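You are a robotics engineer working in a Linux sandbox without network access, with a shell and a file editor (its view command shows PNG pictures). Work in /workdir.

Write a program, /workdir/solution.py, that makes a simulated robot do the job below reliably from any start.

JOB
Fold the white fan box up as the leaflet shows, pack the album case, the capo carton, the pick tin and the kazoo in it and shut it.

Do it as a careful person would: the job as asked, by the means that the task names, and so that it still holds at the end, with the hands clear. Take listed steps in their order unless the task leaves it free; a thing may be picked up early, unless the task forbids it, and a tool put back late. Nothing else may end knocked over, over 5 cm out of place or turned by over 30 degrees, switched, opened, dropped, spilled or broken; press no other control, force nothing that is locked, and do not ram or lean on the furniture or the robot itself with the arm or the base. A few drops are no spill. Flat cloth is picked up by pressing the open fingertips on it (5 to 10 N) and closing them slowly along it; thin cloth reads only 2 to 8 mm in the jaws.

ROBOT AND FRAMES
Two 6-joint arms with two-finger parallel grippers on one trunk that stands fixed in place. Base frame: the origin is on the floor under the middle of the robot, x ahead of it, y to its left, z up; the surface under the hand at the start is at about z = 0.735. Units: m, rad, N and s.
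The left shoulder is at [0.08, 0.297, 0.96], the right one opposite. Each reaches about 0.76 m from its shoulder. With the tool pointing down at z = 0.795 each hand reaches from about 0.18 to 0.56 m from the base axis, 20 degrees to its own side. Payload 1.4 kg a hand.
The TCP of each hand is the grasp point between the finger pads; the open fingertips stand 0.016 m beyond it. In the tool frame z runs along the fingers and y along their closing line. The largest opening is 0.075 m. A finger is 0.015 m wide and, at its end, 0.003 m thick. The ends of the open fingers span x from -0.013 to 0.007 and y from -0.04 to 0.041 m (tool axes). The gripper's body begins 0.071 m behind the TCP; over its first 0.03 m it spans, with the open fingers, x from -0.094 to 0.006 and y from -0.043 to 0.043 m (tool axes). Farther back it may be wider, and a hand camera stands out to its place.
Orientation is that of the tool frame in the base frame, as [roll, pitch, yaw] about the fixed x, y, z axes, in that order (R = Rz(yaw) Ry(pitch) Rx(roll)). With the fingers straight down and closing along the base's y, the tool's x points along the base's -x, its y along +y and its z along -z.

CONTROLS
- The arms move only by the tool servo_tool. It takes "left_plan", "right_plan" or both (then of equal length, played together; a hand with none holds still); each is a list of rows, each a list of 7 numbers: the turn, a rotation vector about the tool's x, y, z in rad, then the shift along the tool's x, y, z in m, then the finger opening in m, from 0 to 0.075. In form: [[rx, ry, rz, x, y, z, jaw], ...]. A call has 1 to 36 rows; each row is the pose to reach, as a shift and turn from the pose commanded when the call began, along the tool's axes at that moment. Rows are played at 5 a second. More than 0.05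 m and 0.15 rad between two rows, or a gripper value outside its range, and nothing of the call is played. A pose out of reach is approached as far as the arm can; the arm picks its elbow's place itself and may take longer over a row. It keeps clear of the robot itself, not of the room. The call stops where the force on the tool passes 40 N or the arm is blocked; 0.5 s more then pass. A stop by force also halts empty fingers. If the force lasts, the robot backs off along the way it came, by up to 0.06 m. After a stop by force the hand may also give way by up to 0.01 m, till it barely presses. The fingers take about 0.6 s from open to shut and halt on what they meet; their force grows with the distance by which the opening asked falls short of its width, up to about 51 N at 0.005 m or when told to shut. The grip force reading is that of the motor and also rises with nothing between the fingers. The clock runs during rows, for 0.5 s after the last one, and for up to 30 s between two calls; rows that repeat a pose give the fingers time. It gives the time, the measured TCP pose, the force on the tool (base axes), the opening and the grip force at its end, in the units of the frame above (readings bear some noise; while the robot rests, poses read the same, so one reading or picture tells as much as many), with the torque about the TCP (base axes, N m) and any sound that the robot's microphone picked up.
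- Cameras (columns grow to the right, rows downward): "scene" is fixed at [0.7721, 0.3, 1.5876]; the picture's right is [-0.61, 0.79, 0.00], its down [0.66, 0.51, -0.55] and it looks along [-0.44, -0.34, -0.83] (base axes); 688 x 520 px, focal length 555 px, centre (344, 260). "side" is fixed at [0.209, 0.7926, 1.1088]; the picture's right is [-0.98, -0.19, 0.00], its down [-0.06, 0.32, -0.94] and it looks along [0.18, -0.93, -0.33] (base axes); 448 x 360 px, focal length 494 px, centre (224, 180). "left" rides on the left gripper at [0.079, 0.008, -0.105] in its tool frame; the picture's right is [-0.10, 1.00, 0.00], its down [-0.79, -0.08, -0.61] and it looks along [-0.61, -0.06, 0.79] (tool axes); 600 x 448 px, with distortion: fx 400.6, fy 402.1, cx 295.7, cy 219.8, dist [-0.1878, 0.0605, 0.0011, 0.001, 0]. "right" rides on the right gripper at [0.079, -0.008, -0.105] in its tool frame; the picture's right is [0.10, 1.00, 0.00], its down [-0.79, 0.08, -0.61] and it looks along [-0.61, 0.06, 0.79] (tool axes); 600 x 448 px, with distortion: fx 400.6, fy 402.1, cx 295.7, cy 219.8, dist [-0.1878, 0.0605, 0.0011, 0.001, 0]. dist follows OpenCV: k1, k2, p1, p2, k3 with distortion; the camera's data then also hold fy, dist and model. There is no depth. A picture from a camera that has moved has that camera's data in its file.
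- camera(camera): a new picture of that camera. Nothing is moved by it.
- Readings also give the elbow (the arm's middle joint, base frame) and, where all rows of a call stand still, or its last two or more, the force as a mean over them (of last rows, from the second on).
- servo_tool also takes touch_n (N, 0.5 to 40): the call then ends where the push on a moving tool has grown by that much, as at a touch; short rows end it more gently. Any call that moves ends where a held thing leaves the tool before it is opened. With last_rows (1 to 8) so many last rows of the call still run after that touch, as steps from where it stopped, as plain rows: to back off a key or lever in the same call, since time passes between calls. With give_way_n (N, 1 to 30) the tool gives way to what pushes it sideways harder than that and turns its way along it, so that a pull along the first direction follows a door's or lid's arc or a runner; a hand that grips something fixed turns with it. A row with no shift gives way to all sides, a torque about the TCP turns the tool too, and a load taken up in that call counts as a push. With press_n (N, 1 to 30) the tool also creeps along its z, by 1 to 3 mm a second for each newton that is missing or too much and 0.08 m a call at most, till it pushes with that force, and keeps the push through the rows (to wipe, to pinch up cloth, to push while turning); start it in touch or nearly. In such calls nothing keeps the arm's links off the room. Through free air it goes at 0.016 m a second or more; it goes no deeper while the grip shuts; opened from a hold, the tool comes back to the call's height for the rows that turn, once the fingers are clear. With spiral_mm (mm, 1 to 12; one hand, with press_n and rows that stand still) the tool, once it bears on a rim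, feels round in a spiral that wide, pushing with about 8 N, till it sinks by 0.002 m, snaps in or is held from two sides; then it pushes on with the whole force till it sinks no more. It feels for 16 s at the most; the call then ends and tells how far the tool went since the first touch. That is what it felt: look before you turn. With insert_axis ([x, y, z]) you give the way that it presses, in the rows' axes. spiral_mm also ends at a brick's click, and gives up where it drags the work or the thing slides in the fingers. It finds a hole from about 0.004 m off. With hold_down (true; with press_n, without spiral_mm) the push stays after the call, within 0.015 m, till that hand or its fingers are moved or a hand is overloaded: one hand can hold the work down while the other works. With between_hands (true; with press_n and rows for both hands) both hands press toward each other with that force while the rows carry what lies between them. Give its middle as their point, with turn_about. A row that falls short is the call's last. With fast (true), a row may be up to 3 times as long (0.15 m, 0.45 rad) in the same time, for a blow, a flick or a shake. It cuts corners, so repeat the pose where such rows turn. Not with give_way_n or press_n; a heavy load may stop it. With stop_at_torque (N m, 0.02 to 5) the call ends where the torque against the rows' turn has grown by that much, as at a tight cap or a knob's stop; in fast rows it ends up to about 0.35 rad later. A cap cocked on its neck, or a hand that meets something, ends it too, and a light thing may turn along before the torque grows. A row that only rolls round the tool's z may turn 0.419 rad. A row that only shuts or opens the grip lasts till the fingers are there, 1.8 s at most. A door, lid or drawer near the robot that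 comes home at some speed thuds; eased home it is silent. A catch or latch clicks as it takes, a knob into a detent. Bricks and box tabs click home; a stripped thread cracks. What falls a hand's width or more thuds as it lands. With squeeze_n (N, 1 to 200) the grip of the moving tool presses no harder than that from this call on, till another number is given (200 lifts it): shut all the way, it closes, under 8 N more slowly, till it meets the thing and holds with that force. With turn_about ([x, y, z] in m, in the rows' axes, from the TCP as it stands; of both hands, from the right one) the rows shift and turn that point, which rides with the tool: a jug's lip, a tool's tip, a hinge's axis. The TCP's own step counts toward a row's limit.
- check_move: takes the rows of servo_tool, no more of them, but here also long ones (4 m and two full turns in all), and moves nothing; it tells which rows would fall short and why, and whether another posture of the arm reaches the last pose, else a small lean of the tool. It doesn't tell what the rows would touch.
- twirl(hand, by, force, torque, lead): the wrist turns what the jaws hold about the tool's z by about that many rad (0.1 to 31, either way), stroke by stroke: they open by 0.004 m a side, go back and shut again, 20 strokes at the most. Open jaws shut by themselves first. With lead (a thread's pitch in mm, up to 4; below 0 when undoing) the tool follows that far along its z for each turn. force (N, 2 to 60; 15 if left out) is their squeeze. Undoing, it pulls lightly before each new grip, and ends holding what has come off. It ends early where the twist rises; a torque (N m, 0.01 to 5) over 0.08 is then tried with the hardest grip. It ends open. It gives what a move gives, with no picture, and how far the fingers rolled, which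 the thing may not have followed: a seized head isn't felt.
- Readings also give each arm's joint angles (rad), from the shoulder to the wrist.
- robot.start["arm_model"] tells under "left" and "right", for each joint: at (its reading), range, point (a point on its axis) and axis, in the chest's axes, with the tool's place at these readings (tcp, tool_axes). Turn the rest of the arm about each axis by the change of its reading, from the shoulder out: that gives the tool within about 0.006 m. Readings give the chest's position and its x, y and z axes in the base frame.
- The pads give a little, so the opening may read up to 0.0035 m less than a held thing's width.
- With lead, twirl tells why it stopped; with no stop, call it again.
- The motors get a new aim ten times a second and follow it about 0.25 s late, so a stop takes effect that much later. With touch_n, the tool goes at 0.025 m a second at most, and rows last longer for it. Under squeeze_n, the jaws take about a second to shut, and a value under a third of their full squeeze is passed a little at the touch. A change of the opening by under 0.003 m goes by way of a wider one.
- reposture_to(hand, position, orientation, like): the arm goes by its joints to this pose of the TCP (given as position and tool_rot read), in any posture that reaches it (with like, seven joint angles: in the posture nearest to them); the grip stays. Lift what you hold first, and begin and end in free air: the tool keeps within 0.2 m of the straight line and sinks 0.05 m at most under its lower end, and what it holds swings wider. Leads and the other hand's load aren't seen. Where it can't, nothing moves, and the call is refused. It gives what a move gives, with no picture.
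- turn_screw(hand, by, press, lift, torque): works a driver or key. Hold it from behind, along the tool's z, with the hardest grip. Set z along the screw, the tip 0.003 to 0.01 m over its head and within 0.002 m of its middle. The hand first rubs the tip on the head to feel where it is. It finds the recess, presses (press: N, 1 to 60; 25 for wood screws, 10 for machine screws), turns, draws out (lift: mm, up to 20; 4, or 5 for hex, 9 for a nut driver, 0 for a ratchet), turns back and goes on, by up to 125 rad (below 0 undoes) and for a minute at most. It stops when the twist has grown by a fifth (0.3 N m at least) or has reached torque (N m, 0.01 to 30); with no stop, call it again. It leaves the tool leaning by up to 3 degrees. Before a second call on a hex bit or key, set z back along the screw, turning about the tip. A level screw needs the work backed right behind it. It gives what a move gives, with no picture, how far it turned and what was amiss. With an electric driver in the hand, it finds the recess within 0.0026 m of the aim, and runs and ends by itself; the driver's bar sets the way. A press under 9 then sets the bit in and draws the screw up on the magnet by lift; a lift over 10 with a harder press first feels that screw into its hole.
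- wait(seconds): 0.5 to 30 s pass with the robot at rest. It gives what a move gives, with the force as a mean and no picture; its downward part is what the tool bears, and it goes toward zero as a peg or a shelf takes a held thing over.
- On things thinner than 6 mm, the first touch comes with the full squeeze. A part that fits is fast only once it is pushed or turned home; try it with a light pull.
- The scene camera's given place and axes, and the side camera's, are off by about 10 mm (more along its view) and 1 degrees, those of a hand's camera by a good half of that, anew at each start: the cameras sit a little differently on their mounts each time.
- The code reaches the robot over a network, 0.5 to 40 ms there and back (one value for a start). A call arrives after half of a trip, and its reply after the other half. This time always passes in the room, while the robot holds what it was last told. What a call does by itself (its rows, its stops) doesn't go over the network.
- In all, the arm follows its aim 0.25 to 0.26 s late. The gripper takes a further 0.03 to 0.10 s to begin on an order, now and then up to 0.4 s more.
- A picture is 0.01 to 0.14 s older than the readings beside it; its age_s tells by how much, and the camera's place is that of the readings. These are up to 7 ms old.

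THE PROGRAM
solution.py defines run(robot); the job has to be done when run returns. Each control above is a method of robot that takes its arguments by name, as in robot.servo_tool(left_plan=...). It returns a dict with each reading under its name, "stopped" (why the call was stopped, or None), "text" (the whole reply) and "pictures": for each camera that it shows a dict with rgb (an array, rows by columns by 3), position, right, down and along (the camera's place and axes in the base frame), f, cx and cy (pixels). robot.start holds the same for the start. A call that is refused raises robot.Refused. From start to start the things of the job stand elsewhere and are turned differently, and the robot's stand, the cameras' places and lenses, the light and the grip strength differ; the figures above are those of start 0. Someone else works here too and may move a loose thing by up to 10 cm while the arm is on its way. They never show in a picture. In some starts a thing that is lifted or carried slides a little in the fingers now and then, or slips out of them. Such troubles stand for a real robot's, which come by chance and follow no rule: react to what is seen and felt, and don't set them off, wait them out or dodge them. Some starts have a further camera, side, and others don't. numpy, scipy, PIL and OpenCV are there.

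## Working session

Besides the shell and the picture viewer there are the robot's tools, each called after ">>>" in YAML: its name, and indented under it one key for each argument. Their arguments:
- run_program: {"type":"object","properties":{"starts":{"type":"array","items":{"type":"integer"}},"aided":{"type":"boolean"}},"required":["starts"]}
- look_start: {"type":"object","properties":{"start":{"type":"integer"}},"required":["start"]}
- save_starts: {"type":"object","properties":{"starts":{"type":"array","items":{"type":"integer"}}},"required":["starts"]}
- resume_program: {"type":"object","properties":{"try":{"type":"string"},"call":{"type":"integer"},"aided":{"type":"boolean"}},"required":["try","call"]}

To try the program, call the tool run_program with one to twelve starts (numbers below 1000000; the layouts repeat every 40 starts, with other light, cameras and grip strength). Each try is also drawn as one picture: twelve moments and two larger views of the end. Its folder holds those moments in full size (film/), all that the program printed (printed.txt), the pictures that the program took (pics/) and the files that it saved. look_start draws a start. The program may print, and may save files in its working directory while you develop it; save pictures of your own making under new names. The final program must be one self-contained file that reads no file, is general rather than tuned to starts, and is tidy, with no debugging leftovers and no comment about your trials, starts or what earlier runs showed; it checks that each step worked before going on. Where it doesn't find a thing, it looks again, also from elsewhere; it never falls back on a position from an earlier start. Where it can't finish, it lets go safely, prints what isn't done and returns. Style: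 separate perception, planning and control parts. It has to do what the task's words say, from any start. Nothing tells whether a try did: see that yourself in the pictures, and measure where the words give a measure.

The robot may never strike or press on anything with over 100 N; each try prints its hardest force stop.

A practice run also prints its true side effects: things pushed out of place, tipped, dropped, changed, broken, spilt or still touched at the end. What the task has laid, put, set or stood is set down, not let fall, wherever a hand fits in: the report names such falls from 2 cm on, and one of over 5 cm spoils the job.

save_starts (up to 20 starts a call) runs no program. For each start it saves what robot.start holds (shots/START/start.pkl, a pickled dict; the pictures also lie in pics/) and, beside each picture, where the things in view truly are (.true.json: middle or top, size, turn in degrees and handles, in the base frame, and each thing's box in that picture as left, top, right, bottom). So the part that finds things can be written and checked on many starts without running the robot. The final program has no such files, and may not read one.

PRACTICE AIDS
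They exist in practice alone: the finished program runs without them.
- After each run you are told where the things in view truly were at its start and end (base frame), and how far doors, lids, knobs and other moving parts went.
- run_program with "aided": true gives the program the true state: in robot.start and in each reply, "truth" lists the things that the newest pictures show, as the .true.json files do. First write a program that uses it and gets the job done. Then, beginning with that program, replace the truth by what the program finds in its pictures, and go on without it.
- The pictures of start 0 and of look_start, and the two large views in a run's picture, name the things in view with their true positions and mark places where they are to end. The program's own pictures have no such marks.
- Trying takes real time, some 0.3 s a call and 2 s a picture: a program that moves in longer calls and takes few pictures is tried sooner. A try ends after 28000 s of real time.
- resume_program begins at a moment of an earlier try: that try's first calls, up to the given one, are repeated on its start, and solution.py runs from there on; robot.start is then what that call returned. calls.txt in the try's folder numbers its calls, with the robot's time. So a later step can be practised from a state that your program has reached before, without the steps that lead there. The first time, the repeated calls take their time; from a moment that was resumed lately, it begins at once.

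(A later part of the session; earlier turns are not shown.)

```bash
cd /workdir && cat src/i_styles.py | head -420
```

```text
from d_goods import *
from h_ways import *
# ======================================================================================================================
# Planning: the parts that a hand can play. Their paths are in the box frame.
# ======================================================================================================================

WALLS_UP = {"far wall": 77, "near wall": 77}


class Part:
    """One hand's share in a step, done in one style. The lower its cost, the better the style."""
    hand = ""
    cost = 0.0
    works = ()       # the panels that it moves
    footing = ()     # points that need the table under them
    at_goods = False  # whether it may go among the goods on their board

    def hover(self):
        """Where the hand waits and looks before it begins."""
        raise NotImplementedError

    def preview(self):
        """The ways that stand for its whole path."""
        raise NotImplementedError


class Looker(Part):
    """Points the hand's camera at a spot, from a height of the fingertips."""

    def __init__(self, hand, spot, axes, height, cost=0.0):
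        self.hand, self.cost = hand, cost
        sight, camera = axes @ [-0.61, 0, 0.79], axes @ [79, 0, -121]
        self.tool = placed(axes, TIP_Z * Z, np.array([*spot, 0]) + sight * (height + camera[2]) / sight[2] - camera)

    def hover(self):
        return Way(self.tool, [], WIDEST)

    def preview(self):
        return [self.hover()]


class StancePart(Part):
    def __init__(self, stance, cost=0.0):
        self.stance, self.hand, self.cost = stance, stance.hand, cost
        self.way, self.tip, self.push = stance.way, stance.tip, stance.push


PANEL_REACH = {"far wall": 53.5, "near wall": 53.5, "far wing": 44.9, "near wing": 44.9, "flap": 44.2}


class Folder(StancePart):
    """Folds a panel with one hand: the inner finger presses beside the crease, the outer one works on the panel."""

    def __init__(self, name, stance, cost=0.0):
        super().__init__(stance, cost)
        self.name, self.works, self.reach = name, (name,), PANEL_REACH[name]
        self.opening = min(WIDEST, self.reach + 24)
        self.footing = [apply(stance.frame, (-12, 0, 0))]

    def moved(self, shift):
        """The same for a crease that was felt to lie farther out."""
        return type(self)(self.name, replace(self.stance, frame=self.stance.frame @ pose(position=shift * X)))

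    def inner(self, opening):
        return self.tip(-opening / 2)

    def outer(self, opening):
        return self.tip(opening / 2)

    def hover(self):
        return self.way(-11, 75, 0, self.inner(self.opening), jaw=self.opening, pushes=[])

    def take_raised_edge(self, angle, press, pull):
        wide, opening = self.inner(self.opening), self.reach * cos(angle) + 5
        return [self.way(-11, 12, -1, wide, stride=22), self.way(-11, 2, -1, wide, (0, -1), rows=2),
                self.way(-11, 2, -1, wide, (0, -press), rows=2),
                self.way(-5, 2, -1, self.inner(opening), (-pull, -press), jaw=20, rows=7)]


class Lifter(Folder):
    """Lifts a panel a little by the friction of its edge on the outer finger."""
    PRESS, PULL, SQUEEZE = 19, 7, 14
    GAP = 3.5      # between the outer finger and the edge of a flat panel, when it lands

    def land(self, x):
        """Sets the outer finger on the table, outside the panel."""
        outer = self.outer(self.opening)
        return [self.way(x, 12, -6, outer, (0, 0), stride=22), Way(rows=1), self.way(x, 0, -6, outer, (0, -2), rows=4)]

    def standing(self, x, width, tilt, share, pull, **options):
        """With the outer finger at x and the inner one, on the card, bearing a share of the weight."""
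        pushes = [self.push(-pull, -self.PRESS * (1 - share), self.outer(width)), self.push(0, -self.PRESS * share, self.inner(width))]
        return self.way(x, 0, tilt, self.outer(width), pushes=pushes, **options)

    def close_gap(self, x):
        """Closes the jaws while both fingers bear weight, so that the outer one meets the edge at the table's level."""
        return [self.standing(x, self.opening, -3, 0.35, 2)] + [
            self.standing(x - step, self.opening - 3.5 * step, -3, 0.4, 3, jaw=self.opening - 3.5 * step, rows=2) for step in (1, 2, 3)]

    def take_flat_edge(self, x, width):
        """Shifts the weight to the inner finger while the jaws squeeze."""
        return [self.standing(x, width, tilt, share, pull, jaw=20, rows=2)
                for tilt, share, pull in np.linspace((-2.5, 0.6, 4), (-0.5, 1, self.PULL), 3)]

    def swing(self, angle, inner_x, squeeze, loads, gains):
        """Tilts the hand about the inner fingertip, so that the outer pad carries the edge up by the gains.

        loads are the press and the pull on the box at the beginning and at the end.
        """
        height, ways = self.reach * sin(angle), []
        for gain, (press, pull) in zip(gains, np.linspace(*loads, len(gains) + 1)[1:]):
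            now = angle + gain
            edge = polar(self.reach, now) - [inner_x, 0]
            width = np.sqrt(edge @ edge - height ** 2)
            tilt = angle_of(*edge) - angle_of(width, height)
            normal = squeeze + (pull * cos(tilt) + press * sin(tilt)) / 2
            friction = (230 / self.reach * min(1, gain / 8) - normal * sin(now - tilt)) / cos(now - tilt)
            on_edge = polar(-normal, tilt) + polar(friction, tilt + 90)
            pushes = [self.push(*(-on_edge - [pull, press]), self.inner(width)),
                      self.push(*on_edge, self.outer(width) - height * Z)]
            ways.append(self.way(inner_x, 2, tilt - 1, self.inner(width), pushes=pushes, jaw=20, rows=1))
        return ways

    def first_swing(self, width):
        return self.swing(0, self.reach - width, self.SQUEEZE, ((self.PRESS, self.PULL), (18, 4)), range(4, 35, 3))

    @staticmethod
    def loads(angle):
        """Squeeze, press and pull for a panel that is up by this angle already."""
        return [np.interp(angle, (5, 20), values) for values in ((11, 8), (17, 12), (5, 1))]

    def further_swing(self, angle):
        squeeze, press, pull = self.loads(angle)
        return self.swing(angle, -4, squeeze, ((press, pull), (12, 1)), range(4, 45, 4))

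    def let_go(self):
        return [self.way(-10, 6, 22, self.inner(self.opening), jaw=self.opening, pushes=[], rows=4), self.hover()]

    def preview(self):
        return [self.hover(), self.close_gap(self.reach)[0], self.first_swing(self.reach + 13)[-1],
                self.further_swing(12)[-1]]


class Bender(Folder):
    """Stands a raised panel up, pinches it at its crease and bends it over."""

    def stand_up(self, angle):
        return [self.way(-2, 2, 15, self.inner(self.reach * cos(angle) + 2), (0, -11), rows=4)]

    def pinch(self):
        return [self.way(-2, 3, 18, self.tip(), (0, -7), jaw=0, rows=8)]

    def pinched(self, tilt, **options):
        return self.way(*(polar(6, 90 + tilt) + [0, 1.2]), tilt, self.tip(), **options)

    def bend(self):
        pushes = [self.push(4, 0, self.tip()), self.push(-4, -4, self.tip() - 40 * Z)]
        return [self.pinched(30, force=(0, -4)), self.pinched(47 if "wall" in self.name else 30, pushes=pushes, rows=4)]

    def let_go(self):
        return [self.pinched(-5, force=(0, -1)), Way(jaw=30, rows=3), self.way(10, 80, -5, self.tip(), pushes=[])]

    def preview(self):
        return [self.hover(), self.take_raised_edge(35, 11, 1)[-1], replace(self.bend()[-1], jaw=3), self.let_go()[0]]


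class Overfolder(Folder):
    """Presses a standing panel almost flat on its neighbour, so that it springs back to upright."""
    PRESS = 20

    def __init__(self, name, stance, cost=0.0):
        super().__init__(name, stance, cost)
        self.stand = -self.reach

    def hover(self):
        return self.way(self.stand, 70, 0, self.inner(WIDEST), jaw=WIDEST, pushes=[])

    def close_in(self):
        return [self.way(self.stand, 10, 0, self.inner(WIDEST), stride=20),
                self.way(self.stand, 2, 0, self.inner(WIDEST), (0, -self.PRESS)),
                self.way(self.stand, 2, 2, self.inner(2 - self.stand), (0, -self.PRESS), jaw=25, rows=7)]

    def fold_over(self, inner_x):
        ways, radius = [], -0.6 * inner_x
        for angle in (90, 105, 120, 135, 148, 158, 164):
            span = polar(radius, angle) + [1.5 * sin(angle) - inner_x, 0]
            width, on_panel = length(span), polar(230 / radius * min(1, (angle - 60) / 50), angle + 90)
            pushes = [self.push(*(-on_panel - [0, self.PRESS]), self.inner(width)), self.push(*on_panel, self.outer(width))]
            ways.append(self.way(inner_x, 2, angle_of(*span), self.inner(width), pushes=pushes, jaw=width,
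                                 rows=6 if angle == 90 else 3, gliding=True))
        return ways

    def let_go(self):
        wide = self.inner(WIDEST)
        return [self.way(self.stand, 4, 25, wide, jaw=WIDEST, pushes=[], rows=6, gliding=True),
                self.way(self.stand, 6, 5, wide), self.hover()]

    def preview(self):
        return [self.hover(), self.close_in()[1], *self.fold_over(self.stand)[::2]]


def lowest_tip(axes):
    """The point of the shut fingertips that comes down first."""
    points = grid((-8, 6), (-4, 4), [TIP_Z])
    weights = np.exp(-points @ axes[2] + TIP_Z * axes[2, 2])
    return weights @ points / weights.sum()


class Presser(Part):
    """Holds the box down with the shut fingertips."""

    def __init__(self, hand, spot, axes, force, cost=0.0, height=95):
        self.hand, self.spot, self.axes, self.force, self.cost, self.height = hand, spot, axes, force, cost, height
        self.footing = [np.array([*spot, 0])]

    def at(self, height, force=0.0, **options):
        tip = lowest_tip(self.axes)
        return Way(placed(self.axes, tip, (*self.spot, height)), [(-force * Z, tip)], **options)

    def hover(self):
        return self.at(self.height, jaw=SHUT)

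    def press(self):
        return [self.at(10, stride=22), self.at(2, self.force)]

    def let_go(self):
        return [self.at(2), self.hover()]

    def preview(self):
        return [self.hover(), self.press()[-1]]


SHUT_BLADE = np.vstack([finger_points(SHUT, sign, np.arange(TIP_Z, -56, -3)) for sign in (-1, 1)]) - TIP_Z * Z


class Sweeper(Part):
    """Sweeps an ear round its crease with the shut fingertips."""
    RADIUS = 46
    # The ear's angle, how far its wall gives way and the height of the fingertips.
    SWEEP = ((20, 9, 20), (45, 10, 28), (70, 8, 35), (95, 1, 35), (115, -5, 33), (135, -5, 30))

    def __init__(self, hand, name, axes):
        self.hand, self.name, self.axes = hand, name, axes
        self.works = (PANELS[name].parent,)
        self.side, self.end = PANELS[self.works[0]].outward[0], PANELS[name].outward[1]
        # A back ear that stands less far in digs into the back wall when that comes up.
        self.farthest, self.rest, self.least = (140, 83, 74) if "front" in name else (148, 87, 81)
        overhangs = [self.overhang(angle, WALLS_UP[self.works[0]] + 3, 21) / 30 for angle in (10, 45, 80)]
        self.cost = np.maximum(overhangs, 0.2) @ [12, 8, 2] - 4.4

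    def directions(self, angle, wall):
        """Up the ear's crease, from it along the ear, and the way that the ear moves."""
        inward = np.array([-self.side * sin(wall), 0, cos(wall)])
        return (np.array([self.side * cos(wall), 0, sin(wall)]), cos(angle) * self.end * Y + sin(angle) * inward,
                cos(angle) * inward - sin(angle) * self.end * Y)

    def overhang(self, angle, wall, height):
        """How far the fingers stand out toward the ear, below its top edge."""
        up, _, onward = self.directions(angle, wall)
        blade = SHUT_BLADE @ self.axes.T
        return (blade[blade @ up < 51.5 - height] @ onward).max()

    def at(self, angle, wall, height, **options):
        up, along, onward = self.directions(angle, wall)
        point = np.array([self.side * SIDE_CREASE, self.end * EAR_CREASE, CARD / 2]) + height * up + self.RADIUS * along
        return Way(placed(self.axes, TIP_Z * Z, point - (self.overhang(angle, wall, height) + CARD / 2) * onward), **options)

    def hover(self):
        return raised(self.at(-15, WALLS_UP[self.works[0]], 18), 70, jaw=SHUT, pushes=[])

    def get_behind(self, angle, wall):
        behind = self.at(angle - 17, wall, 18, stride=20)
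        return [raised(behind, 55), behind]

    def sweep(self, angle, wall):
        """An ear that has sprung back too far is taken farther round."""
        stages = (*self.SWEEP, (self.farthest + 9 * (angle > 65), *self.SWEEP[-1][1:]))
        return [self.at(ear, min(wall + give, 91), height, stride=15) for ear, give, height in stages if ear > angle]

    def let_go(self, wall):
        clear = self.at(78, wall - 1, 35)
        return [self.at(115, wall - 5, 33), clear, raised(clear, 55)]

    def on_wall(self, wall, gap=0.0, **options):
        """Outside the ear's wall, near its top edge."""
        up, inward, _ = self.directions(90, wall)
        blade = SHUT_BLADE @ self.axes.T
        point = np.array([self.side * SIDE_CREASE, self.end * 50, CARD / 2]) + 38 * up
        return Way(placed(self.axes, TIP_Z * Z, point - ((blade[blade @ up < 15] @ inward).max() + CARD / 2 + gap) * inward), **options)

    def right_wall(self, wall):
        """Pushes the wall, which the sweep has bent outward, upright once more."""
        outside = self.on_wall(wall - 6, 10, stride=20)
        return [raised(outside, 50), Way(rows=2), outside, self.on_wall(92, pushes=[(-2 * self.side * X, TIP_Z * Z)], stride=8),
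                Way(rows=6), replace(outside, pushes=[]), raised(outside, 50)]

    def preview(self):
        wall = WALLS_UP[self.works[0]]
        return [self.hover(), self.at(-17, wall, 18), *self.sweep(0, wall)[1::2], self.on_wall(wall - 6, 10)]


class Pincher(StancePart):
    """Pinches a standing wall or wing, to hold the box or to slide it."""

    def __init__(self, name, angle, stance, cost=0.0):
        super().__init__(stance, cost)
        self.name, self.angle, self.works = name, angle, (name,)

    def for_folds(self, folds):
        return type(self)(self.name, folds[self.name], self.stance)

    def at(self, radius, angle, force=None, **options):
        return self.way(*(polar(radius, angle) + [0, CARD / 2]), angle - 90, self.tip(), force, **options)

    def hover(self):
        return self.at(90, self.angle, jaw=45, pushes=[])

    def take(self):
        """Card is spared a bend back, but an upright wall mustn't come to lean in, where the lid's wing has to pass."""
        angle = min(self.angle + 2, 87.5) if "wall" in self.name else self.angle + 2
        return [self.at(17, self.angle, stride=22), self.at(17, angle, jaw=0, rows=6)]

    def let_go(self):
        return [Way(pushes=[], rows=2), self.at(17, self.angle, jaw=38, rows=3), self.hover()]

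    def preview(self):
        return [self.hover(), self.take()[-1]]


class WallHolder(Pincher):
    """Holds the near wall while the other hand works on the front."""
    footing = [np.array([5 - SIDE_CREASE, -40, 0])]

    @staticmethod
    def roll(tool):
        """Rolls the box about its far side, which lifts the front edge off the table."""
        return [Way(hinged(SIDE_CREASE * X, Y, 16) @ tool)]

    def press(self, tool, turn_by, rows):
        """Presses the wall down on the table and turns it inward."""
        return [Way(hinged(PANELS[self.name].pivot, Y, turn_by) @ tool, [(-10 * Z, self.tip())], rows=rows)]

    def preview(self):
        tool = self.take()[-1].tool
        return [self.hover(), replace(self.roll(tool)[0], jaw=3), *self.press(tool, 12, 1)]


FRONT_REACH = 110.5


class FrontWorker(StancePart):
    """Pushes the front wall, with the inner wall that hangs on it, round its crease."""
    TILT = -35

    def behind_edge(self, v, z, force=None, **options):
        return self.way(v, z, self.TILT, self.tip(-8) - 18 * Z, force, **options)

    def at_angle(self, angle, rows=2):
        force = polar(-np.interp(angle, (20, 55), (4, 0)), angle) + polar(2.1, angle + 90)
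        return self.behind_edge(*(polar(FRONT_REACH, angle) + [END_CREASE, 0]), force, rows=rows)

    def inner_finger(self, v, z, tilt, opening, force, rows):
        return self.way(v, z, tilt, self.tip(-opening / 2), force, jaw=opening, rows=rows, gliding=True)


class Scooper(FrontWorker):
    """Gets under the lifted front edge and raises the front wall."""
    works = ("front wall",)

    def hover(self):
        return self.behind_edge(212, 95, jaw=SHUT, pushes=[])

    def reach_under(self):
        return [self.behind_edge(212, 25, stride=20), self.behind_edge(190, 25, (-2, 0), stride=12)]

    def raise_wall(self):
        return [self.at_angle(angle) for angle in (25, 33, 42, 52, 62)] + [
            self.inner_finger(106, 85, -32, SHUT, (-2.3, 0.6), 3), self.inner_finger(84, 84, -32, SHUT, (-3, 0), 4)]

    def let_go(self):
        return [self.inner_finger(106, 85, -32, SHUT, (-1, 0), 3), self.behind_edge(160, 90, (0, 0), rows=4),
                self.behind_edge(190, 100)]

    def preview(self):
        return [self.hover(), self.reach_under()[0], self.at_angle(42), self.raise_wall()[-1]]


class Creaser(FrontWorker):
    """Bends the crease of the wall top well over, with the jaws as a fork. Only then will the tabs drop into their slots."""
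    works = ("front wall",)
    FORK, HINGE = 26, 134.5

    def astride(self, angle, radius, **options):
        return self.way(*(polar(radius, angle) + [END_CREASE, 1.5]), angle - 90, self.tip(), **options)

    def hover(self, angle=45):
        return self.astride(angle, FRONT_REACH + 30, jaw=45, pushes=[])

    def press_flat(self, angle):
        ways = [self.hover(angle), Way(rows=2), self.astride(angle, 44, stride=18), Way(jaw=self.FORK, rows=3)]
        for share in (0.75, 0.5, 0.25, 0):
            point = polar(44, share * angle) + polar(1.5, share * angle + 90) + [END_CREASE, 1]
            ways.append(self.inner_finger(*point, share * (angle - 90), self.FORK, (0, 9 * share - 9), 4))
        return ways + [self.inner_finger(self.HINGE - 4, 2, 12, 16, (0, -9), 4)]

    def pinched(self, tilt, **options):
        return self.way(*(polar(6, 90 + tilt) + [self.HINGE, 1.2]), tilt, self.tip(), **options)

    def pinch(self):
        return [self.way(self.HINGE - 1, 3, 15, self.tip(), (0, -7), jaw=0, rows=8)]

    def bend(self):
        return [self.pinched(24, pushes=[self.push(4, 0, self.tip()), self.push(-4, -6, self.tip() - 40 * Z)], rows=4)]

    def let_go(self):
        return [self.pinched(-15, force=(0, -3)), Way(jaw=45, rows=3), self.way(self.HINGE + 12, 110, -15, self.tip(), pushes=[])]

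    def preview(self):
        return [self.hover(), *self.press_flat(45)[2::3], replace(self.bend()[0], jaw=3), self.let_go()[-1]]
```

```bash
cd /workdir && cat src/l_worker.py src/o_job.py
```

```text
from j_planner import *
from k_control import *
# ======================================================================================================================
# Skills: looking, getting into position and moving the box
# ======================================================================================================================

# Yaw, leans along u and v, the v looked at and the height of the views that tell how each arm truly stands.
SURVEY = {"right": ((0, 0, 0, 0, 170), (55, 0, 0, 40, 120), (90, 20, 0, -40, 100), (-50, 0, 0, -220, 130), (15, 10, 25, 0, 110)),
          "left": ((-45, 0, 0, 110, 170), (-95, 0, -10, 60, 130), (-10, 10, -30, 90, 100))}
WHOLE_TABLE = (np.array([420.0, -170.0, 0.0]), (250, 290, 80))
NEARBY = (130, 130, 32)


class Worker:
    """Joins perception, planning and control."""

    def __init__(self, robot):
        self.tracker = Tracker()
        self.rig = Rig(robot, self.tracker)
        self.planner = Planner(self.tracker)
        self.fixed_cameras = [camera for camera in ("scene", "side") if camera in robot.start["pictures"]]
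        self.doubts = ()      # other states of the folds that the last move may have left
        self.looked = set()   # cameras that have looked since the last move
        self.busy = ()        # the parts that the hands are playing
        self.failed = []      # parts that didn't do what they should

    def do(self, *paths, squeeze=None):
        """Plays pairs of a part and its ways, in the box frame, together."""
        self.looked = set()
        self.rig.move({part.hand: ways for part, ways in paths}, self.tracker.box, squeeze)

    def foresee(self, folds, *doubts, shift=4.0):
        """Tells the tracker what the coming move should do to the folds, and what it may do instead."""
        self.tracker.unsettle(shift, shift / 3)
        self.tracker.expect(folds)
        self.doubts = doubts

    def doubt_tilt(self, *shares):
        """Takes note that a tilted tray may have sunk to shares of its tilt, which lifts the lid."""
        tilt = self.tracker.folds["base"]
        states = [{"base": (share * tilt, 0.3 + 0.4 * share * tilt), "back wall": ((1 - share) * tilt, 6)} for share in shares]
        self.doubts = (*self.doubts, *(state for state in states if tilt > 5 and state not in self.doubts))

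    def felt(self, part, contact):
        """Where a point of a hand is in the plane of its stance."""
        return part.stance.locate(inverse(self.tracker.box) @ self.rig.measured(part.hand), contact)

    def await_grip(self, part, force):
        """Gives slow jaws time to come up to a force, and tells whether they did."""
        for _ in range(3):
            if self.rig.grip_force(part.hand) < force:
                self.do((part, [Way(rows=3)]))
        return self.rig.grip_force(part.hand) >= force

    def check_holds(self, *parts, tolerance=22):
        """Makes sure that hands which press on the box haven't slipped off it."""
        for part in parts:
            tools = self.rig.measured(part.hand), self.rig.aimed(part.hand).tool
            if length(apply(tools[0], TIP_Z * Z) - apply(tools[1], TIP_Z * Z)) > tolerance:
                raise Interrupted(f"the {part.hand} hand has slipped")

    # ---- Travel

    def routes(self, goals, order):
        """The least gap and the paths when the hands go to their goals one after the other."""
        postures, gaps, paths = {hand: self.rig.aimed(hand) for hand in HANDS}, [0.0], []
        for hand in order:
            goal = goals[hand]
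            arrived = Posture(hand, joints_for(hand, goal.tool))
            distance, angle = separation(postures[hand].tool, goal.tool)
            if distance > 12 or angle > 4 or abs(goal.jaw - self.rig.arms[hand].jaw) > 1:
                opening = max(goal.jaw, self.rig.arms[hand].jaw)
                gap, tools = self.planner.route(postures[hand], goal.tool, postures[OTHER[hand]], opening)
                paths.append({hand: [Way(tool, [], goal.jaw, rows=1) for tool in tools] + [Way(rows=1)]})
                gaps += [gap, arm_distance(arrived, postures[OTHER[hand]]) - 15]
                postures[hand] = arrived
        return min(gaps), paths

    def go_to(self, hovers):
        """Brings hands to ways given in the base frame, and parks the others."""
        self.rig.forget_stops()
        parked = {hand: Way(PARKED[hand], jaw=self.rig.arms[hand].jaw) for hand in HANDS}
        orders = (HANDS, HANDS[::-1]) if "left" not in hovers else (HANDS[::-1], HANDS)
        gap, paths = max((self.routes({**parked, **hovers}, order) for order in orders), key=lambda route: route[0])
        if gap < -10 and hovers:
            self.go_to({})
            gap, paths = max((self.routes({**parked, **hovers}, order) for order in orders), key=lambda route: route[0])
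        for path in paths:
            self.looked = set()
            self.rig.move(path, squeeze=FULL_SQUEEZE)
            self.rig.check_arrival(*path)

    def hover(self, parts):
        self.busy = parts
        self.go_to({part.hand: replace(part.hover(), tool=self.tracker.box @ part.hover().tool) for part in parts})

    def extra_cost(self, part):
        """Prefers parts that haven't failed and that begin near where the hand is."""
        joints = joints_for(part.hand, self.tracker.box @ part.hover().tool)
        return 10 * self.failed.count(part) + 1.5 * np.abs(joints - self.rig.aimed(part.hand).joints).max()

    def choose(self, task):
        return self.planner.choose(task, self.tracker.box[None], self.extra_cost)

    def get_ready(self, task):
        """Brings the best parts for a task over the box, and looks from there."""
        for _ in range(3):
            planned = self.tracker.box
            worth, parts = self.choose(task)
            if worth < 0:
                break
            self.hover(parts)
            if self.look(*(part.hand for part in parts)):
                distance, angle = separation(planned, self.tracker.box)
                if distance < 15 and angle < 5:
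                    return parts
        raise Interrupted("the box doesn't lie where the hands can work on it")

    def back_off(self):
        """Unloads the hands, lets go of what they pinch and lifts them off the box."""
        for hand in HANDS:
            tool, width = self.rig.measured(hand), self.rig.width(hand)
            if tool[2, 3] < TABLE_Z + 190:
                opening = min(WIDEST, width + 25)
                drawn = Way(shifted(tool, -50 * tool[:3, 2]), stride=15)
                with suppress(Interrupted):
                    self.rig.move({hand: [Way(tool, [], rows=5), Way(jaw=opening, rows=4), drawn, raised(drawn, 40)]},
                                  squeeze=FULL_SQUEEZE)
        self.looked = set()
        self.tracker.unsettle(8, 3, 4)
        self.doubt_tilt(0)

    # ---- Looking

    def sees_box(self, *cameras):
        found = self.tracker.correct([self.rig.view(camera) for camera in cameras], self.doubts)
        if found:
            self.doubts = ()
            self.looked |= set(cameras)
        return found

    def look(self, *cameras):
        """Looks at the box. Tells whether it was in sight, so that the hands didn't have to leave and search."""
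        cameras = [camera for camera in cameras if camera not in self.looked]
        if not cameras or self.sees_box(*cameras):
            return True
        self.tracker.unsettle(8, 3, 3)
        if self.sees_box("scene", *(camera for camera in cameras if camera != "scene")):
            return True
        self.back_off()
        self.find_box((self.tracker.belief["box"].copy(), NEARBY), WHOLE_TABLE)
        return False

    def search_views(self):
        """Pictures of the table from one place after another."""
        if self.planner.room:
            self.go_to({})
        yield from (self.rig.view(camera) for camera in self.fixed_cameras)
        for hand, y in (("right", -180), ("left", 100), ("right", -360)):
            self.rig.reposture(hand, pose(DOWN, (290, y, 1020)))
            view = self.rig.view(hand)
            self.rig.reposture(hand, PARKED[hand])
            yield view

    def find_box(self, *areas):
        for view in self.search_views():
            self.tracker.note_posture(view)
            if any(self.tracker.search(view, *area, self.doubts) for area in areas):
                self.doubts = ()
                return view
        raise Unfinished("the box can't be found")

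    def map_room(self, views):
        board, _ = max((search_board(self.tracker.belief, view) for view in views), key=lambda found: found[1])
        self.planner.room = Room(self.tracker.belief, views, board)

    def survey(self):
        for _ in range(4):
            with suppress(Interrupted):
                if self.gauge_blank():
                    return
        raise Unfinished("the blank can't be measured")

    def gauge_blank(self):
        """Finds the flat blank, uses it as a gauge for the arms and cameras, and maps the table."""
        for hand in HANDS:
            self.rig.reposture(hand, PARKED[hand])
        self.tracker.belief = first_belief()
        self.map_room([self.find_box(WHOLE_TABLE)])
        seen = [sum(self.survey_view(hand, *style) for style in styles) for hand, styles in SURVEY.items()]
        self.go_to({"left": Way(pose(DOWN, (300, 190, 1000)), jaw=WIDEST)})
        overview = self.rig.view("left")
        self.go_to({})
        views = [self.rig.view(camera) for camera in self.fixed_cameras]
        if min(seen) < 2 or not self.tracker.correct(views[:1]):
            return False
        self.tracker.correct(views[1:] + [overview])
        self.map_room([views[0], overview])
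        return True

    def survey_view(self, hand, yaw, lean_u, lean_v, v, height):
        worth, parts = self.choose(looking_task(hand, yaw, lean_u, lean_v, (0, v), height, {}))
        with suppress(Interrupted):
            if worth > 0:
                self.hover(parts)
                return self.tracker.gauge(self.rig.view(hand))
        return False

    # ---- Sliding the box

    def pinch(self, pincher):
        """Takes a standing panel between the fingers."""
        self.do((pincher, pincher.take()), squeeze=FULL_SQUEEZE)
        self.tracker.unsettle(3, 1)
        self.tracker.belief.loosen(pincher.name, 3)
        if not self.await_grip(pincher, 15) or not 0.8 < self.rig.width(pincher.hand) < 5:
            raise Interrupted(f"the {pincher.name} isn't between the fingers")

    def grip_on_box(self, part):
        return inverse(self.rig.measured(part.hand)) @ self.tracker.box

    def follow(self, part, grip):
        """Moves the believed box along with the hand that holds it."""
        self.tracker.belief["box"][:] = place_of(self.rig.measured(part.hand) @ grip)

    def carry(self, goal):
        """Slides the box toward a place. Tells whether a hand is able to."""
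        part, places = self.planner.plan_carry(goal, self.tracker.folds, self.extra_cost)
        if part:
            self.slide(part, places)
        return part is not None

    def slide(self, part, places):
        self.hover([part])
        if not self.look(part.hand) or length(self.tracker.belief["box"] - places[0]) > 15:
            return
        if isinstance(part, Pincher):
            self.pinch(part)
        else:
            self.do((part, part.press()))
        grip, start = self.grip_on_box(part), self.tracker.belief["box"].copy()
        places[:, 2] += start[2] - places[0, 2]
        tool = inverse(self.tracker.box) @ self.rig.aimed(part.hand).tool
        pushes = None if isinstance(part, Pincher) else [(part.force * (0.45 * unit((places[-1] - start) * [1, 1, 0]) - Z), TIP_Z * Z)]
        slide = [Way(on_table(place) @ tool, pushes, stride=18) for place in np.linspace(start, places[-1], 5)[1:]]
        try:
            self.rig.move({part.hand: slide + [Way(rows=2)]}, holding=pushes is None)
        finally:
            self.follow(part, grip)
            slip = 3 if isinstance(part, Pincher) else 5 + 0.15 * length(places[-1] - start)
            self.tracker.unsettle(slip, slip / 2.5)
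        self.do((part, part.let_go()))
        self.doubt_tilt(0)
        self.look(*["scene"] * bool(self.doubts), part.hand)

    def make_room(self, stage, tasks):
        """Slides the box until the hands can do the tasks that are left of a stage."""
        names = list(self.planner.stages)
        later = [self.planner.stages[name] for name in names[names.index(stage) + 1:][:5]]
        for attempt in range(5):
            worth = self.planner.rate(tasks, self.tracker.belief["box"])
            if worth > 9 - 2 * attempt:
                return
            best, goal = self.planner.best_place(tasks, later, self.tracker.folds)
            if worth > max(best - 3, 1) or not self.carry(goal):
                return
from m_fold import *
from n_pack import *
# ======================================================================================================================
# The job
# ======================================================================================================================


class Job(BoxFolder, Packer):
    def __init__(self, robot):
        super().__init__(robot)
        self.steps = []       # those that are left, each with its name, its skill and its number of tries

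    def list_steps(self):
        place = self.tracker.belief["box"]
        walls = sorted(WALLS_UP, key=lambda name: -self.planner.rate(self.planner.stages[name], place))
        self.planner.stages = {name: self.planner.stages[name] for name in (*walls, *self.planner.stages)}
        return ([(name, self.stand_panel_up, 16) for name in walls] + [(name, self.fold_ear, 5) for name in EARS]
                + [("front wall", self.raise_front_wall, 4), ("wall top", self.crease_wall_top, 4)]
                + [("inner wall", self.lock_front, 8), ("back wall", self.fold_back_wall, 4)]
                + [(name, self.stand_panel_up, 18) for name in (*WINGS, "flap")] + [("wings", self.check_wings, 6)]
                + [("tray", self.set_tray_down, 4)] + [(name, self.pack, 6) for name in GOODS]
                + [("contents", self.check_contents, 3), ("lid", self.shut_lid, 3)])

    def insist(self, name, skill, tries):
        """Repeats a skill until it tells that its step is done."""
        is_upset = False
        for _ in range(tries):
            try:
                if is_upset:
                    self.back_off()
                    self.look("scene", *HANDS)
                    is_upset = False
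                if skill(name):
                    return
            except Interrupted:
                self.failed += self.busy
                is_upset = True
        raise Unfinished(f"the step with the {name} didn't succeed")

    def work(self):
        if not self.steps:
            self.survey()
            self.steps = self.list_steps()
        while self.steps:
            self.insist(*self.steps[0])
            del self.steps[0]

    def clear_hands(self):
        """Lets go of everything and parks the hands."""
        self.back_off()
        with suppress(Interrupted):
            if self.planner.room:
                self.go_to({})


def run(robot):
    job = Job(robot)
    try:
        job.work()
        print("The box is folded, packed and shut.")
    except Unfinished as reason:
        print(f"Stopped, as {reason}. Not done: {', '.join(step[0] for step in job.steps) or 'all steps'}.")
    job.clear_hands()
```

```bash
cd /workdir && sed -n 420,700p src/i_styles.py
```

```text
class Seater(FrontWorker):
    """Pinches the inner wall, which hangs in the box, to the front wall."""
    works = ("front wall",)
    MIDDLE = END_CREASE - 3.5

    def hover(self):
        return self.way(self.MIDDLE - 8, 100, 0, self.tip(), jaw=50, pushes=[])

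    def straddle(self):
        return [self.way(self.MIDDLE - 8, 14, 0, self.tip(), stride=18), Way(rows=2)]

    def close_in(self):
        return [self.way(self.MIDDLE, 8, 0, self.tip(), (0, -3), jaw=15, rows=6, gliding=True), Way(rows=3)]

    @staticmethod
    def nudge(opening):
        return [Way(jaw=opening, rows=7), Way(jaw=opening + 3.2, rows=4)]

    def let_go(self):
        return [Way(jaw=30, pushes=[], rows=3), self.way(self.MIDDLE, 90, 0, self.tip())]

    def preview(self):
        return [self.hover(), self.close_in()[0]]


class Roller(Seater):
    """Rolls the inner wall over the ears and down into the box."""

    def on_inner_wall(self, front, top, inner, gap=0.0, rows=3):
        heading, push = front + top + inner, 0 if gap else np.interp(front, (10, 90), (1, 4))
        point = polar(53, front) + polar(7, front + top) + polar(12, heading) + polar(1.5 + gap, heading - 90)
        return self.inner_finger(*(point + [END_CREASE + 3, 1.5]), -40, np.interp(front, (15, 60), (20, 50)),
                                 polar(push, heading + 55), rows)

    def hover(self):
        return raised(self.on_inner_wall(15, 60, 3, 30), 70, jaw=20, pushes=[])

    def get_behind(self, front, top, inner):
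        return [self.on_inner_wall(front, top, inner, 22, 5), Way(rows=2)]

    def raise_wall(self, start, end, inner):
        return [self.on_inner_wall(front, 64, inner + 3) for front in np.linspace(start, end, 5)[1:]]

    def outer_finger(self, z, tilt, opening, force, rows=4):
        """With the outer finger against the front wall, the opening tells where the inner one presses."""
        return self.way(END_CREASE + 2.5, z, tilt, self.tip(opening / 2), force, jaw=opening, rows=rows, gliding=True)

    def ease(self):
        return [self.outer_finger(34, -40, 57, (-5, -3), 6), Way(rows=3)]

    def press_in(self, force):
        """The hand stays tilted, so that the table stops it before the inner finger slides off the wall's edge."""
        return [self.outer_finger(26, -33, 54, (-5, 1 - force)), self.outer_finger(9, -31, 52, (-3.5, -force), 5), Way(rows=3)]

    def descend(self):
        return [self.outer_finger(7, -26, 41, (-3, -7)), self.outer_finger(10, -15, 32, (-3, -4)),
                self.outer_finger(12, -5, 24, (-2, -2))]

    def preview(self):
        return [self.hover(), self.get_behind(12, 60, 3)[0], *self.raise_wall(12, 90, 3)[1::2], self.press_in(10)[1],
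                self.descend()[-1], self.let_go()[-1]]


class TopPresser(StancePart):
    """Presses on the top of the front wall. The slanted fingertips take its outer edge between them."""
    works = ("front wall",)
    OPENING = 11

    def on_edge(self, v, z, force=None, **options):
        return self.way(v, z, -45, self.tip(-self.OPENING / 2), force, **options)

    def hover(self):
        return self.on_edge(90, 115, (0, 0), jaw=self.OPENING)

    def press(self, force, pull=1.0):
        return [self.on_edge(75.5, 55, (-pull, -force), rows=int(force / 2.5)), Way(rows=2)]

    def rock(self, force):
        """Presses while it pushes in and pulls out by turns, which frees tabs that rub in their slots."""
        return [way for pull in (4, -2, 4, 0) for way in (self.on_edge(75.5, 55, (-pull, -force), rows=3), Way(rows=2))]

    def take(self, force):
        return [self.on_edge(76, 70, stride=15), Way(rows=2), self.on_edge(76, 55, (0, -2), rows=3)] + self.press(force)

    def let_go(self):
        return [self.on_edge(76, 55, (0, 0), rows=5), self.hover()]

    def preview(self):
        return [self.hover(), self.press(20)[0]]


class Tilter(StancePart):
    """Pushes the tray up about the back crease, which folds the back wall while the lid stays on the table."""
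    works = ("base",)
    TILT = -45

    def __init__(self, stance, cost, start):
        super().__init__(stance, cost)
        self.start = start      # the tray's angle when the lid lies on the table

    def at(self, angle, gap=0.0, push=6.0, **options):
        lever = polar(164.5 + gap, angle) + polar(30, angle + 90)
        heading = angle_of(*lever)
        force = polar(-push, heading) + polar(1.45 * min(1, angle / 10) * (push > 0), heading + 90)
        return self.way(*(lever + [-END_CREASE, 1.5]), self.TILT, self.tip(-4), force, **options)

    def hover(self):
        return raised(self.at(self.start, 22 + self.start / 2, 0), 65 - self.start, jaw=SHUT, pushes=[])

    def touch(self, angle):
        return [self.at(angle, 22, 0, stride=20), Way(rows=6), self.at(angle, 3, 0, rows=2), self.at(angle, rows=4)]

    def tilt(self, angle):
        return [self.at(step, rows=2) for step in (5, 10, 16, 23, 30, 38, 46, 54, 62, 70, 78, 86) if step > angle + 3]

    @staticmethod
    def angle_at(tip):
        return angle_of(*(tip + [END_CREASE, -1.5])) - angle_of(164.5, 30)

    def let_go(self, angle):
        return [self.at(step, push=3, rows=2) for step in (78, 70, 62, 54, 47) if step < angle] + [
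            self.at(47, 5, 0, rows=2), self.at(47, 45, 0)]

    def preview(self):
        return [self.hover(), self.at(self.start, 22, 0), self.at(40), self.at(86), self.let_go(86)[-1]]


class Leveller(StancePart):
    """Pushes the tilted tray down by the top of its front wall."""
    works = ("base",)

    def at(self, angle, height, **options):
        return self.way(*(polar(160, angle) + polar(height, angle + 90) + [-END_CREASE, 1.5]), -25, self.tip(), **options)

    def hover(self, angle=34):
        return self.at(angle, 90, jaw=SHUT, pushes=[])

    def push_down(self, angle):
        return [self.hover(angle), Way(rows=2), self.at(angle, 55, stride=10),
                *(self.at(a, 55, rows=2) for a in np.linspace(angle, 0, 8)[1:]), self.at(0, 115)]

    def preview(self):
        return [self.hover(), self.at(20, 55), self.at(0, 55)]


class LidPusher(StancePart):
    """Pushes the lid from behind, up and over the tray."""
    works = ("back wall",)
    RADIUS = 70

    def behind(self, wall, gap=0.0, **options):
        """Behind the lid's outer edge, for a back wall at this angle."""
        return self.way(-END_CREASE - 206 * cos(wall) + 14 - gap, 206 * sin(wall) - 25, 45, self.tip(4), **options)

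    def on_lid(self, lid, radius, wall=90, tilt=45, force=None, **options):
        along, onward = polar(1, 180 - wall - lid), polar(1, 90 - wall - lid)
        point = polar(53.7, 180 - wall) + [-END_CREASE, 1.5] + radius * along - 1.5 * onward
        if np.ndim(force) == 0:
            force = (force or 220 / radius) * (onward - min(0.6, cos(lid) / sin(max(lid, 1))) * along)
        return self.way(*point, tilt, self.tip(4), force, **options)

    def hover(self, wall=34):
        return raised(self.behind(wall, 45), 50, jaw=SHUT, pushes=[])

    def raise_lid(self, wall):
        return ([self.behind(angle, stride=15) for angle in np.arange(wall, 62, 7)]
                + [self.on_lid(0, 120, angle, force=1, stride=15) for angle in (70, 80, 90)]
                + [self.on_lid(*stage, stride=12) for stage in ((5, 112), (12, 102), (20, 92), (27, 84), (35, 76))]
                + [self.lower(45)])

    def lower(self, lid, force=None):
        return self.on_lid(lid, self.RADIUS, tilt=40, force=force, rows=4)

    def press_shut(self):
        return [self.on_lid(90, self.RADIUS, tilt=35, force=14, rows=8)]

    def preview(self):
        return [self.hover(), self.behind(34, 35), self.on_lid(0, 120), self.lower(45), self.lower(55, (5, -5)),
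                self.lower(79, (5.5, -12)), self.press_shut()[0]]


class Tucker(TopPresser):
    """Holds the tray down while the lid comes up, then tucks the flap in behind the front wall."""
    works = ("front wall", "back wall")

    def before_flap(self, v, z, force=None, **options):
        return self.way(v, z, -16, self.tip(-4), force, **options)

    def stand_back(self):
        return [self.on_edge(76, 55, (0, 0), rows=3), self.on_edge(92, 72), self.before_flap(108, 88, jaw=SHUT)]

    def withdraw(self):
        return [self.before_flap(80, 68, (0, 0), rows=4), self.before_flap(125, 90), self.before_flap(190, 130)]

    def preview(self):
        return [self.hover(), *self.press(12, 3)[:1] * 3, self.before_flap(67, 88, (-6, -1), jaw=SHUT),
                self.before_flap(66, 66, (-6, 0)), self.withdraw()[-1]]


class Handler(StancePart):
    """Takes a good across its width, or sets it down.

    The fingertips reach down to what it lies on, so its underside stays level with them.
    """
    at_goods = True
    SQUEEZE = 20

    def __init__(self, good, stance, tilt, gap):
        super().__init__(stance, 0.3 * abs(stance.lean - 15) + 0.6 * abs(tilt))
        self.good, self.tilt, self.gap, self.opening = good, tilt, gap, good.size[0] + 2 * gap
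        self.tip_height = good.size[0] / 2 * abs(sin(tilt))
        self.rest, self.offset = stance.frame, np.zeros(3)     # the good's frame, and the fingers' middle in it

    def over(self, frame):
        """The same for the good at another frame, or at that frame turned round."""
        twin, is_turned = copy.copy(self), frame[:3, 0] @ self.rest[:3, 0] < 0
        twin.rest = frame @ pose(turn(Z, 180 * is_turned))
        StancePart.__init__(twin, replace(self.stance, frame=twin.rest @ pose(position=self.offset)), self.cost)
        return twin

    def moved(self, shift):
        return self.over(shifted(self.rest, shift))

    def gripping(self, along, gaps):
        """The same at a place along the good, with a gap between each finger and it."""
        twin = copy.copy(self)
        twin.offset, twin.opening = np.array([(gaps[1] - gaps[0]) / 2, along, 0]), self.good.size[0] + sum(gaps)
        return twin.over(self.rest)

    def beside(self, obstacles):
        """The same with the fingers where they have most room between the good and these points."""
        x, y, _ = within(self.rest, obstacles).T
        options = []
        for along in self.good.size[1] * np.array([0, -0.17, 0.17, -0.33, 0.33]):
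            rooms = np.array([np.min(side * x[(np.abs(y - along) < 16) & (side * x > 0)], initial=99) for side in (-1, 1)])
            gaps = np.clip((rooms - self.good.size[0] / 2 - 3) / 2, 2, self.gap)
            options.append((min(*gaps, 10) - 0.1 * abs(along), along, gaps))
        return self.gripping(*max(options, key=lambda option: option[0])[1:])

    def following(self, picker):
        """The same for the good as a picker has taken it."""
        return self.gripping(picker.offset[1] * picker.stance.facing * self.stance.facing, (self.gap, self.gap))

    def at(self, height, force=None, **options):
        """With the lower fingertip at a height. Above the goods the hand comes and goes the way it's tilted."""
        x = -max(0, height - 25) * sin(self.tilt) / cos(self.tilt)
        return self.way(x, height + self.tip_height, self.tilt, self.tip(), force, **options)

    def in_view(self, height, **options):
        """At a height, and so far back that the camera sees the good."""
        way = self.at(height, **options)
        return replace(way, tool=shifted(way.tool, (height - 22) * (way.tool[:3, :3] @ [0.35, 0, -1]) * [1, 1, 0]))

    def hover(self):
        return self.in_view(100, jaw=self.opening, pushes=[])

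    def approach(self):
        return [self.in_view(42, stride=15, jaw=self.opening), Way(rows=2)]

    def touch_down(self):
        return [self.at(25, (0, 0), stride=10), self.at(4, stride=8), self.at(0, (0, -1.2), rows=2), Way(rows=2)]

    def close(self):
        return [Way(jaw=0, rows=7)]

    def let_go(self, width):
        opening = max(width, self.good.size[0]) + 6
        return [Way(jaw=opening, rows=4), self.at(3, (0, 0), rows=2), self.at(30, stride=8), self.at(65), self.in_view(110)]

    def preview(self):
        return [self.hover(), self.at(65), self.at(25), self.at(0, (0, -1.2))]
```

```bash
cd /workdir && cat src/n_pack.py src/d_goods.py; cat dev/lc.py | head -60
```

```text
from l_worker import *
# ======================================================================================================================
# Skills: packing
# ======================================================================================================================


class Packer(Worker):
    def __init__(self, robot):
        super().__init__(robot)
        self.goods = {}       # where each good was last seen
        self.handled = []     # the name of a good for each time that it was reached for
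        self.released = {}    # where in the box each good was let go of
        self.settled = {list(GOODS)[-1]}   # the goods that may stay wherever they lie in the box

    # ---- Looking

    def note_good(self, good, view, middle, span):
        sighting = sight_resting_good(self.tracker.belief, self.planner.room, view, good, middle, span)
        if sighting:
            self.goods[good.name] = sighting.frame
        return sighting

    def views_of_goods(self, is_box_first):
        """Pictures from one place after another, each with the middle and the span of the area that it shows."""
        board, box = self.planner.room.board[:3, 3], self.tracker.box[:3, 3]
        at_box = [("left", box), ("right", box)]
        at_board = [("left", board), ("left", (board + box) / 2)]
        around = [("right", box - 150 * Y), ("left", board + 130 * Y), ("left", board - 100 * X), ("left", board + 100 * X)]
        for hand, middle in (at_box + at_board if is_box_first else at_board + at_box) + around:
            spot = apply(inverse(self.tracker.box), middle)[:2]
            worth, parts = self.choose(looking_task(hand, -20 * SIDE[hand], -10, 0, spot, 170, OPEN_BOX))
            if worth > 0:
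                self.hover(parts)
                yield self.rig.view(hand), middle, 220
        yield from ((view, (board + box) / 2, 380) for view in self.search_views())

    def find_good(self, good):
        for view, middle, span in self.views_of_goods(good.name in self.handled):
            for other in GOODS.values():
                if other.name not in self.goods:
                    self.note_good(other, view, middle, span)
            if good.name in self.goods:
                return
        if good.name not in self.released:
            raise Unfinished(f"the {good.name} can't be found")
        # It was let go of in the box and lies nowhere else, so it's hidden in there.
        self.goods[good.name] = self.tracker.box @ self.released[good.name]

    def is_packed(self, good):
        """Whether a good was last seen in the box, and in its slot as long as that matters."""
        if good.name not in self.goods:
            return False
        frame = inverse(self.tracker.box) @ self.goods[good.name]
        points, wanted = apply(frame, good.corners), apply(good.place_in_box, good.corners)
        if good.name in self.settled or self.handled.count(good.name) > 1:
            return block_distance(points, *PACKING_SPACE).max() < 8
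        miss = np.linalg.norm(points[:, None] - wanted, axis=-1).min(1).max()
        return block_distance(points, *PACKING_SPACE).max() < 0 and miss < 16

    def aim_at_good(self, picker, view):
        """The picker for the good as the hand sees it now; None if the good isn't under the hand."""
        good, expected = picker.good, self.goods.pop(picker.good.name)
        sighting = self.note_good(good, view, expected[:3, 3], 130)
        if not sighting:
            return None
        seen = picker.over(inverse(self.tracker.box) @ sighting.frame)
        distance, angle = separation(picker.rest, seen.rest)
        return seen if distance < 15 and angle < 12 else None

    def neighbours(self, good, view):
        """Points on the rims of the goods that a view shows around a good, in the box frame."""
        middle, rims = self.goods[good.name][:3, 3], [np.empty((0, 3))]
        for other in GOODS.values():
            sighting = other != good and sight_resting_good(self.tracker.belief, self.planner.room, view, other, middle, 100)
            if sighting:
                rims.append(apply(inverse(self.tracker.box) @ sighting.frame, other.rim))
        return np.vstack(rims)

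    # ---- Handling

    def holds_good(self, handler):
        return 10 < self.rig.width(handler.hand) < handler.good.size[0] + 9 and self.rig.grip_force(handler.hand) > 5

    def lagging(self, part):
        """How far the fingertips stand beside where they were sent, in the box frame."""
        aimed, measured = (apply(tool, TIP_Z * Z) for tool in (self.rig.aimed(part.hand).tool, self.rig.measured(part.hand)))
        return (aimed - measured) @ self.tracker.box[:3, :3] * [1, 1, 0]

    def get_over(self, good):
        """Brings a hand close over a good. Returns its parts for taking and placing it; none if it's packed already."""
        for _ in range(5):
            if good.name not in self.goods:
                self.find_good(good)
                if self.is_packed(good):
                    return ()
            parts = self.planner.plan_handling(good, self.goods[good.name])
            if not parts:
                del self.goods[good.name]
                break
            self.hover(parts[:1])
            view = self.rig.view(parts[0].hand)
            picker = self.aim_at_good(parts[0], view)
            if self.is_packed(good):
                return ()
            if picker:
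                picker = picker.beside(self.neighbours(good, view))
                self.do((picker, picker.approach()))
                closer = self.aim_at_good(picker, self.rig.view(picker.hand))
                if closer:
                    return closer, parts[1].following(closer)
                self.do((picker, [picker.hover()]))
        raise Interrupted(f"no hand can get at the {good.name}")

    def take_good(self, picker):
        self.handled.append(picker.good.name)
        lag = self.lagging(picker)
        for shift in (0, 3, -3):
            aimed = picker.moved(lag + shift * picker.rest[:3, 0])
            self.do((aimed, aimed.touch_down()))
            if self.felt(picker, picker.tip())[1] < picker.tip_height + 11:
                break
        else:
            raise Interrupted(f"a finger finds no room beside the {picker.good.name}")
        self.do((aimed, aimed.close()), squeeze=picker.SQUEEZE)
        if not self.await_grip(picker, picker.SQUEEZE / 2) or not self.holds_good(picker):
            raise Interrupted(f"the {picker.good.name} isn't between the fingers")
        self.released.pop(picker.good.name, None)

    def carry_good(self, handler, ways):
        self.looked = set()
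        self.rig.move({handler.hand: ways}, self.tracker.box, holding=True)
        if not self.holds_good(handler):
            raise Interrupted(f"the {handler.good.name} has slipped out of the fingers")

    def set_down(self, placer):
        self.carry_good(placer, [placer.at(36, stride=12), Way(rows=2)])
        placer = placer.moved(self.lagging(placer))
        self.carry_good(placer, placer.touch_down())
        self.goods[placer.good.name] = self.tracker.box @ placer.rest
        self.do((placer, placer.let_go(self.rig.width(placer.hand))))

    def bring_to_box(self, picker, placer):
        planned = self.tracker.box
        self.carry_good(placer, self.planner.way_over(picker, placer))
        self.tracker.unsettle(2, 0.7, 0.5)
        if not self.sees_box(placer.hand) and not self.sees_box("scene"):
            raise Interrupted("the box isn't in sight")
        if separation(planned, self.tracker.box)[0] > 10:
            self.carry_good(placer, [placer.at(HIGH_CARRY), Way(rows=2)])
        self.set_down(placer)
        self.released[placer.good.name] = placer.rest

    def put_back(self, picker, origin):
        """Sets a good that can't be brought to its slot down where it was taken from."""
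        picker = picker.over(inverse(self.tracker.box) @ origin)
        here = inverse(self.tracker.box) @ self.rig.measured(picker.hand)
        self.carry_good(picker, [Way(shifted(here, max(0, HIGH_CARRY + 20 - here[2, 3]) * Z), [], 0), picker.at(HIGH_CARRY)])
        self.set_down(picker)

    def pack(self, name):
        good, names = GOODS[name], list(GOODS)
        self.make_room(name, [self.planner.stages[other][0] for other in names[names.index(name):]])
        parts = self.get_over(good)
        if not parts:
            return True
        picker, placer = parts
        self.take_good(picker)
        origin = self.goods[name]
        try:
            self.bring_to_box(picker, placer)
        except Interrupted:
            if self.holds_good(picker):
                self.put_back(picker, origin)
            raise
        view, expected = self.rig.view(placer.hand), self.goods.pop(name)
        self.tracker.unsettle(3, 1, 0.5)
        self.tracker.correct([view])
        self.note_good(good, view, expected[:3, 3], 100)
        return self.is_packed(good)

    def check_contents(self, _):
        """Looks for all goods anew, and packs those that don't lie in the box."""
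        self.goods.clear()
        self.settled = set(GOODS)
        for name, good in GOODS.items():
            if name not in self.goods:
                self.find_good(good)
        strays = [name for name, good in GOODS.items() if not self.is_packed(good)]
        return all([self.pack(name) for name in strays])
from b_arm import *
from c_box import *
# ======================================================================================================================
# Model of the goods
# ======================================================================================================================


@dataclass(frozen=True)
class Good:
    """A block. Its frame lies under its middle, with x across it and y along it."""
    name: str
    size: tuple
    tints: tuple           # for each of its colours, the logs of red over green and of green over blue, and their spreads
    tint_height: float     # of the middle of what has these tints: its top, or its top and sides
    ink: float             # by how much its print is at least brighter than the ground, as a log
    slot: tuple            # u, v and yaw of its place in the box

    @property
    def corners(self):
        return corners((-0.5, -0.5, 0), (0.5, 0.5, 1)) * self.size

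    @property
    def rim(self):
        return block_points((-self.size[0] / 2, -self.size[1] / 2, 0), (self.size[0] / 2, self.size[1] / 2, 0), 5)

    @property
    def place_in_box(self):
        return pose(turn(Z, self.slot[2]), (*self.slot[:2], CARD))


# The slots leave room for the fingers beside each good when they are filled in this order, and for the wings and flap.
GOODS = {good.name: good for good in (
    Good("album case", (44, 80, 20), ((0.09, 0.19, 0.11, 0.13),), 20, -0.22, (9, -38, 0)),
    Good("capo carton", (40, 95, 22), ((0.62, 0.55, 0.17, 0.2),), 11, 0.3, (-21, 34, 90)),
    Good("pick tin", (46, 62, 18), ((-0.38, 0.05, 0.17, 0.14),), 18, 0.45, (-47, -32, 0)),
    Good("kazoo", (21, 114, 15), ((0.19, 1.1, 0.15, 0.29), (0.9, 0.17, 0.17, 0.13)), 7, 0, (56, -6, 0)))}
PACKING_SPACE = ((-84, -92, -10), (84, 68, 52))
"""lc.py run from to : calls with truth; fingertip (reading-corrected, no flex) in the true box frame"""
import sys,pickle; sys.path[:0]=['/workdir/src','/workdir/dev']
from o_job import *
from harness import SH
np.set_printoptions(precision=0,suppress=True,linewidth=220)
L=pickle.load(open(f'/workdir/runs/{sys.argv[1]}/log.pkl','rb')); last={}; lp={}
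for c in L['calls']:
    tb,tf=c['truth']; r=c['r']; ch={n:a for n,a in tf.items() if abs(a-last.get(n,0))>1.5}; last.update(ch)
    if not int(sys.argv[2])<=c['n']<=int(sys.argv[3]) or c['name']=='camera': continue
    b=first_belief(); b.mean[:]=c['belief']; s=''
    for h in HANDS:
        t=true_posture(b,h,joints_for(h,tool_reading(r,h))).tool; tip=apply(inverse(c['box'])@t,TIP_Z*Z); aim=apply(inverse(c['box'])@c['aim'][h],TIP_Z*Z)
        k=(tuple(aim.round()),round(r[h+'_width'],3),tuple((tip/3).round()))
        if k!=lp.get(h): s+=f" {h[0].upper()} tip{tip} aim{aim} F{np.array(r[h+'_contact_force'])@c['box'][:3,:3]} w{r[h+'_width']*1e3:.1f} g{r[h+'_grip_force']:.0f}"
        lp[h]=k
    print(c['n'],''.join(c['at']),'t%.0f'%r['time'],s,'|',tb,'e',(place_of(c['box'])-tb).round(1) if tb is not None else '',' '.join(f'{SH[n]}={a:.0f}' for n,a in ch.items()),r.get('stopped') or '')
```

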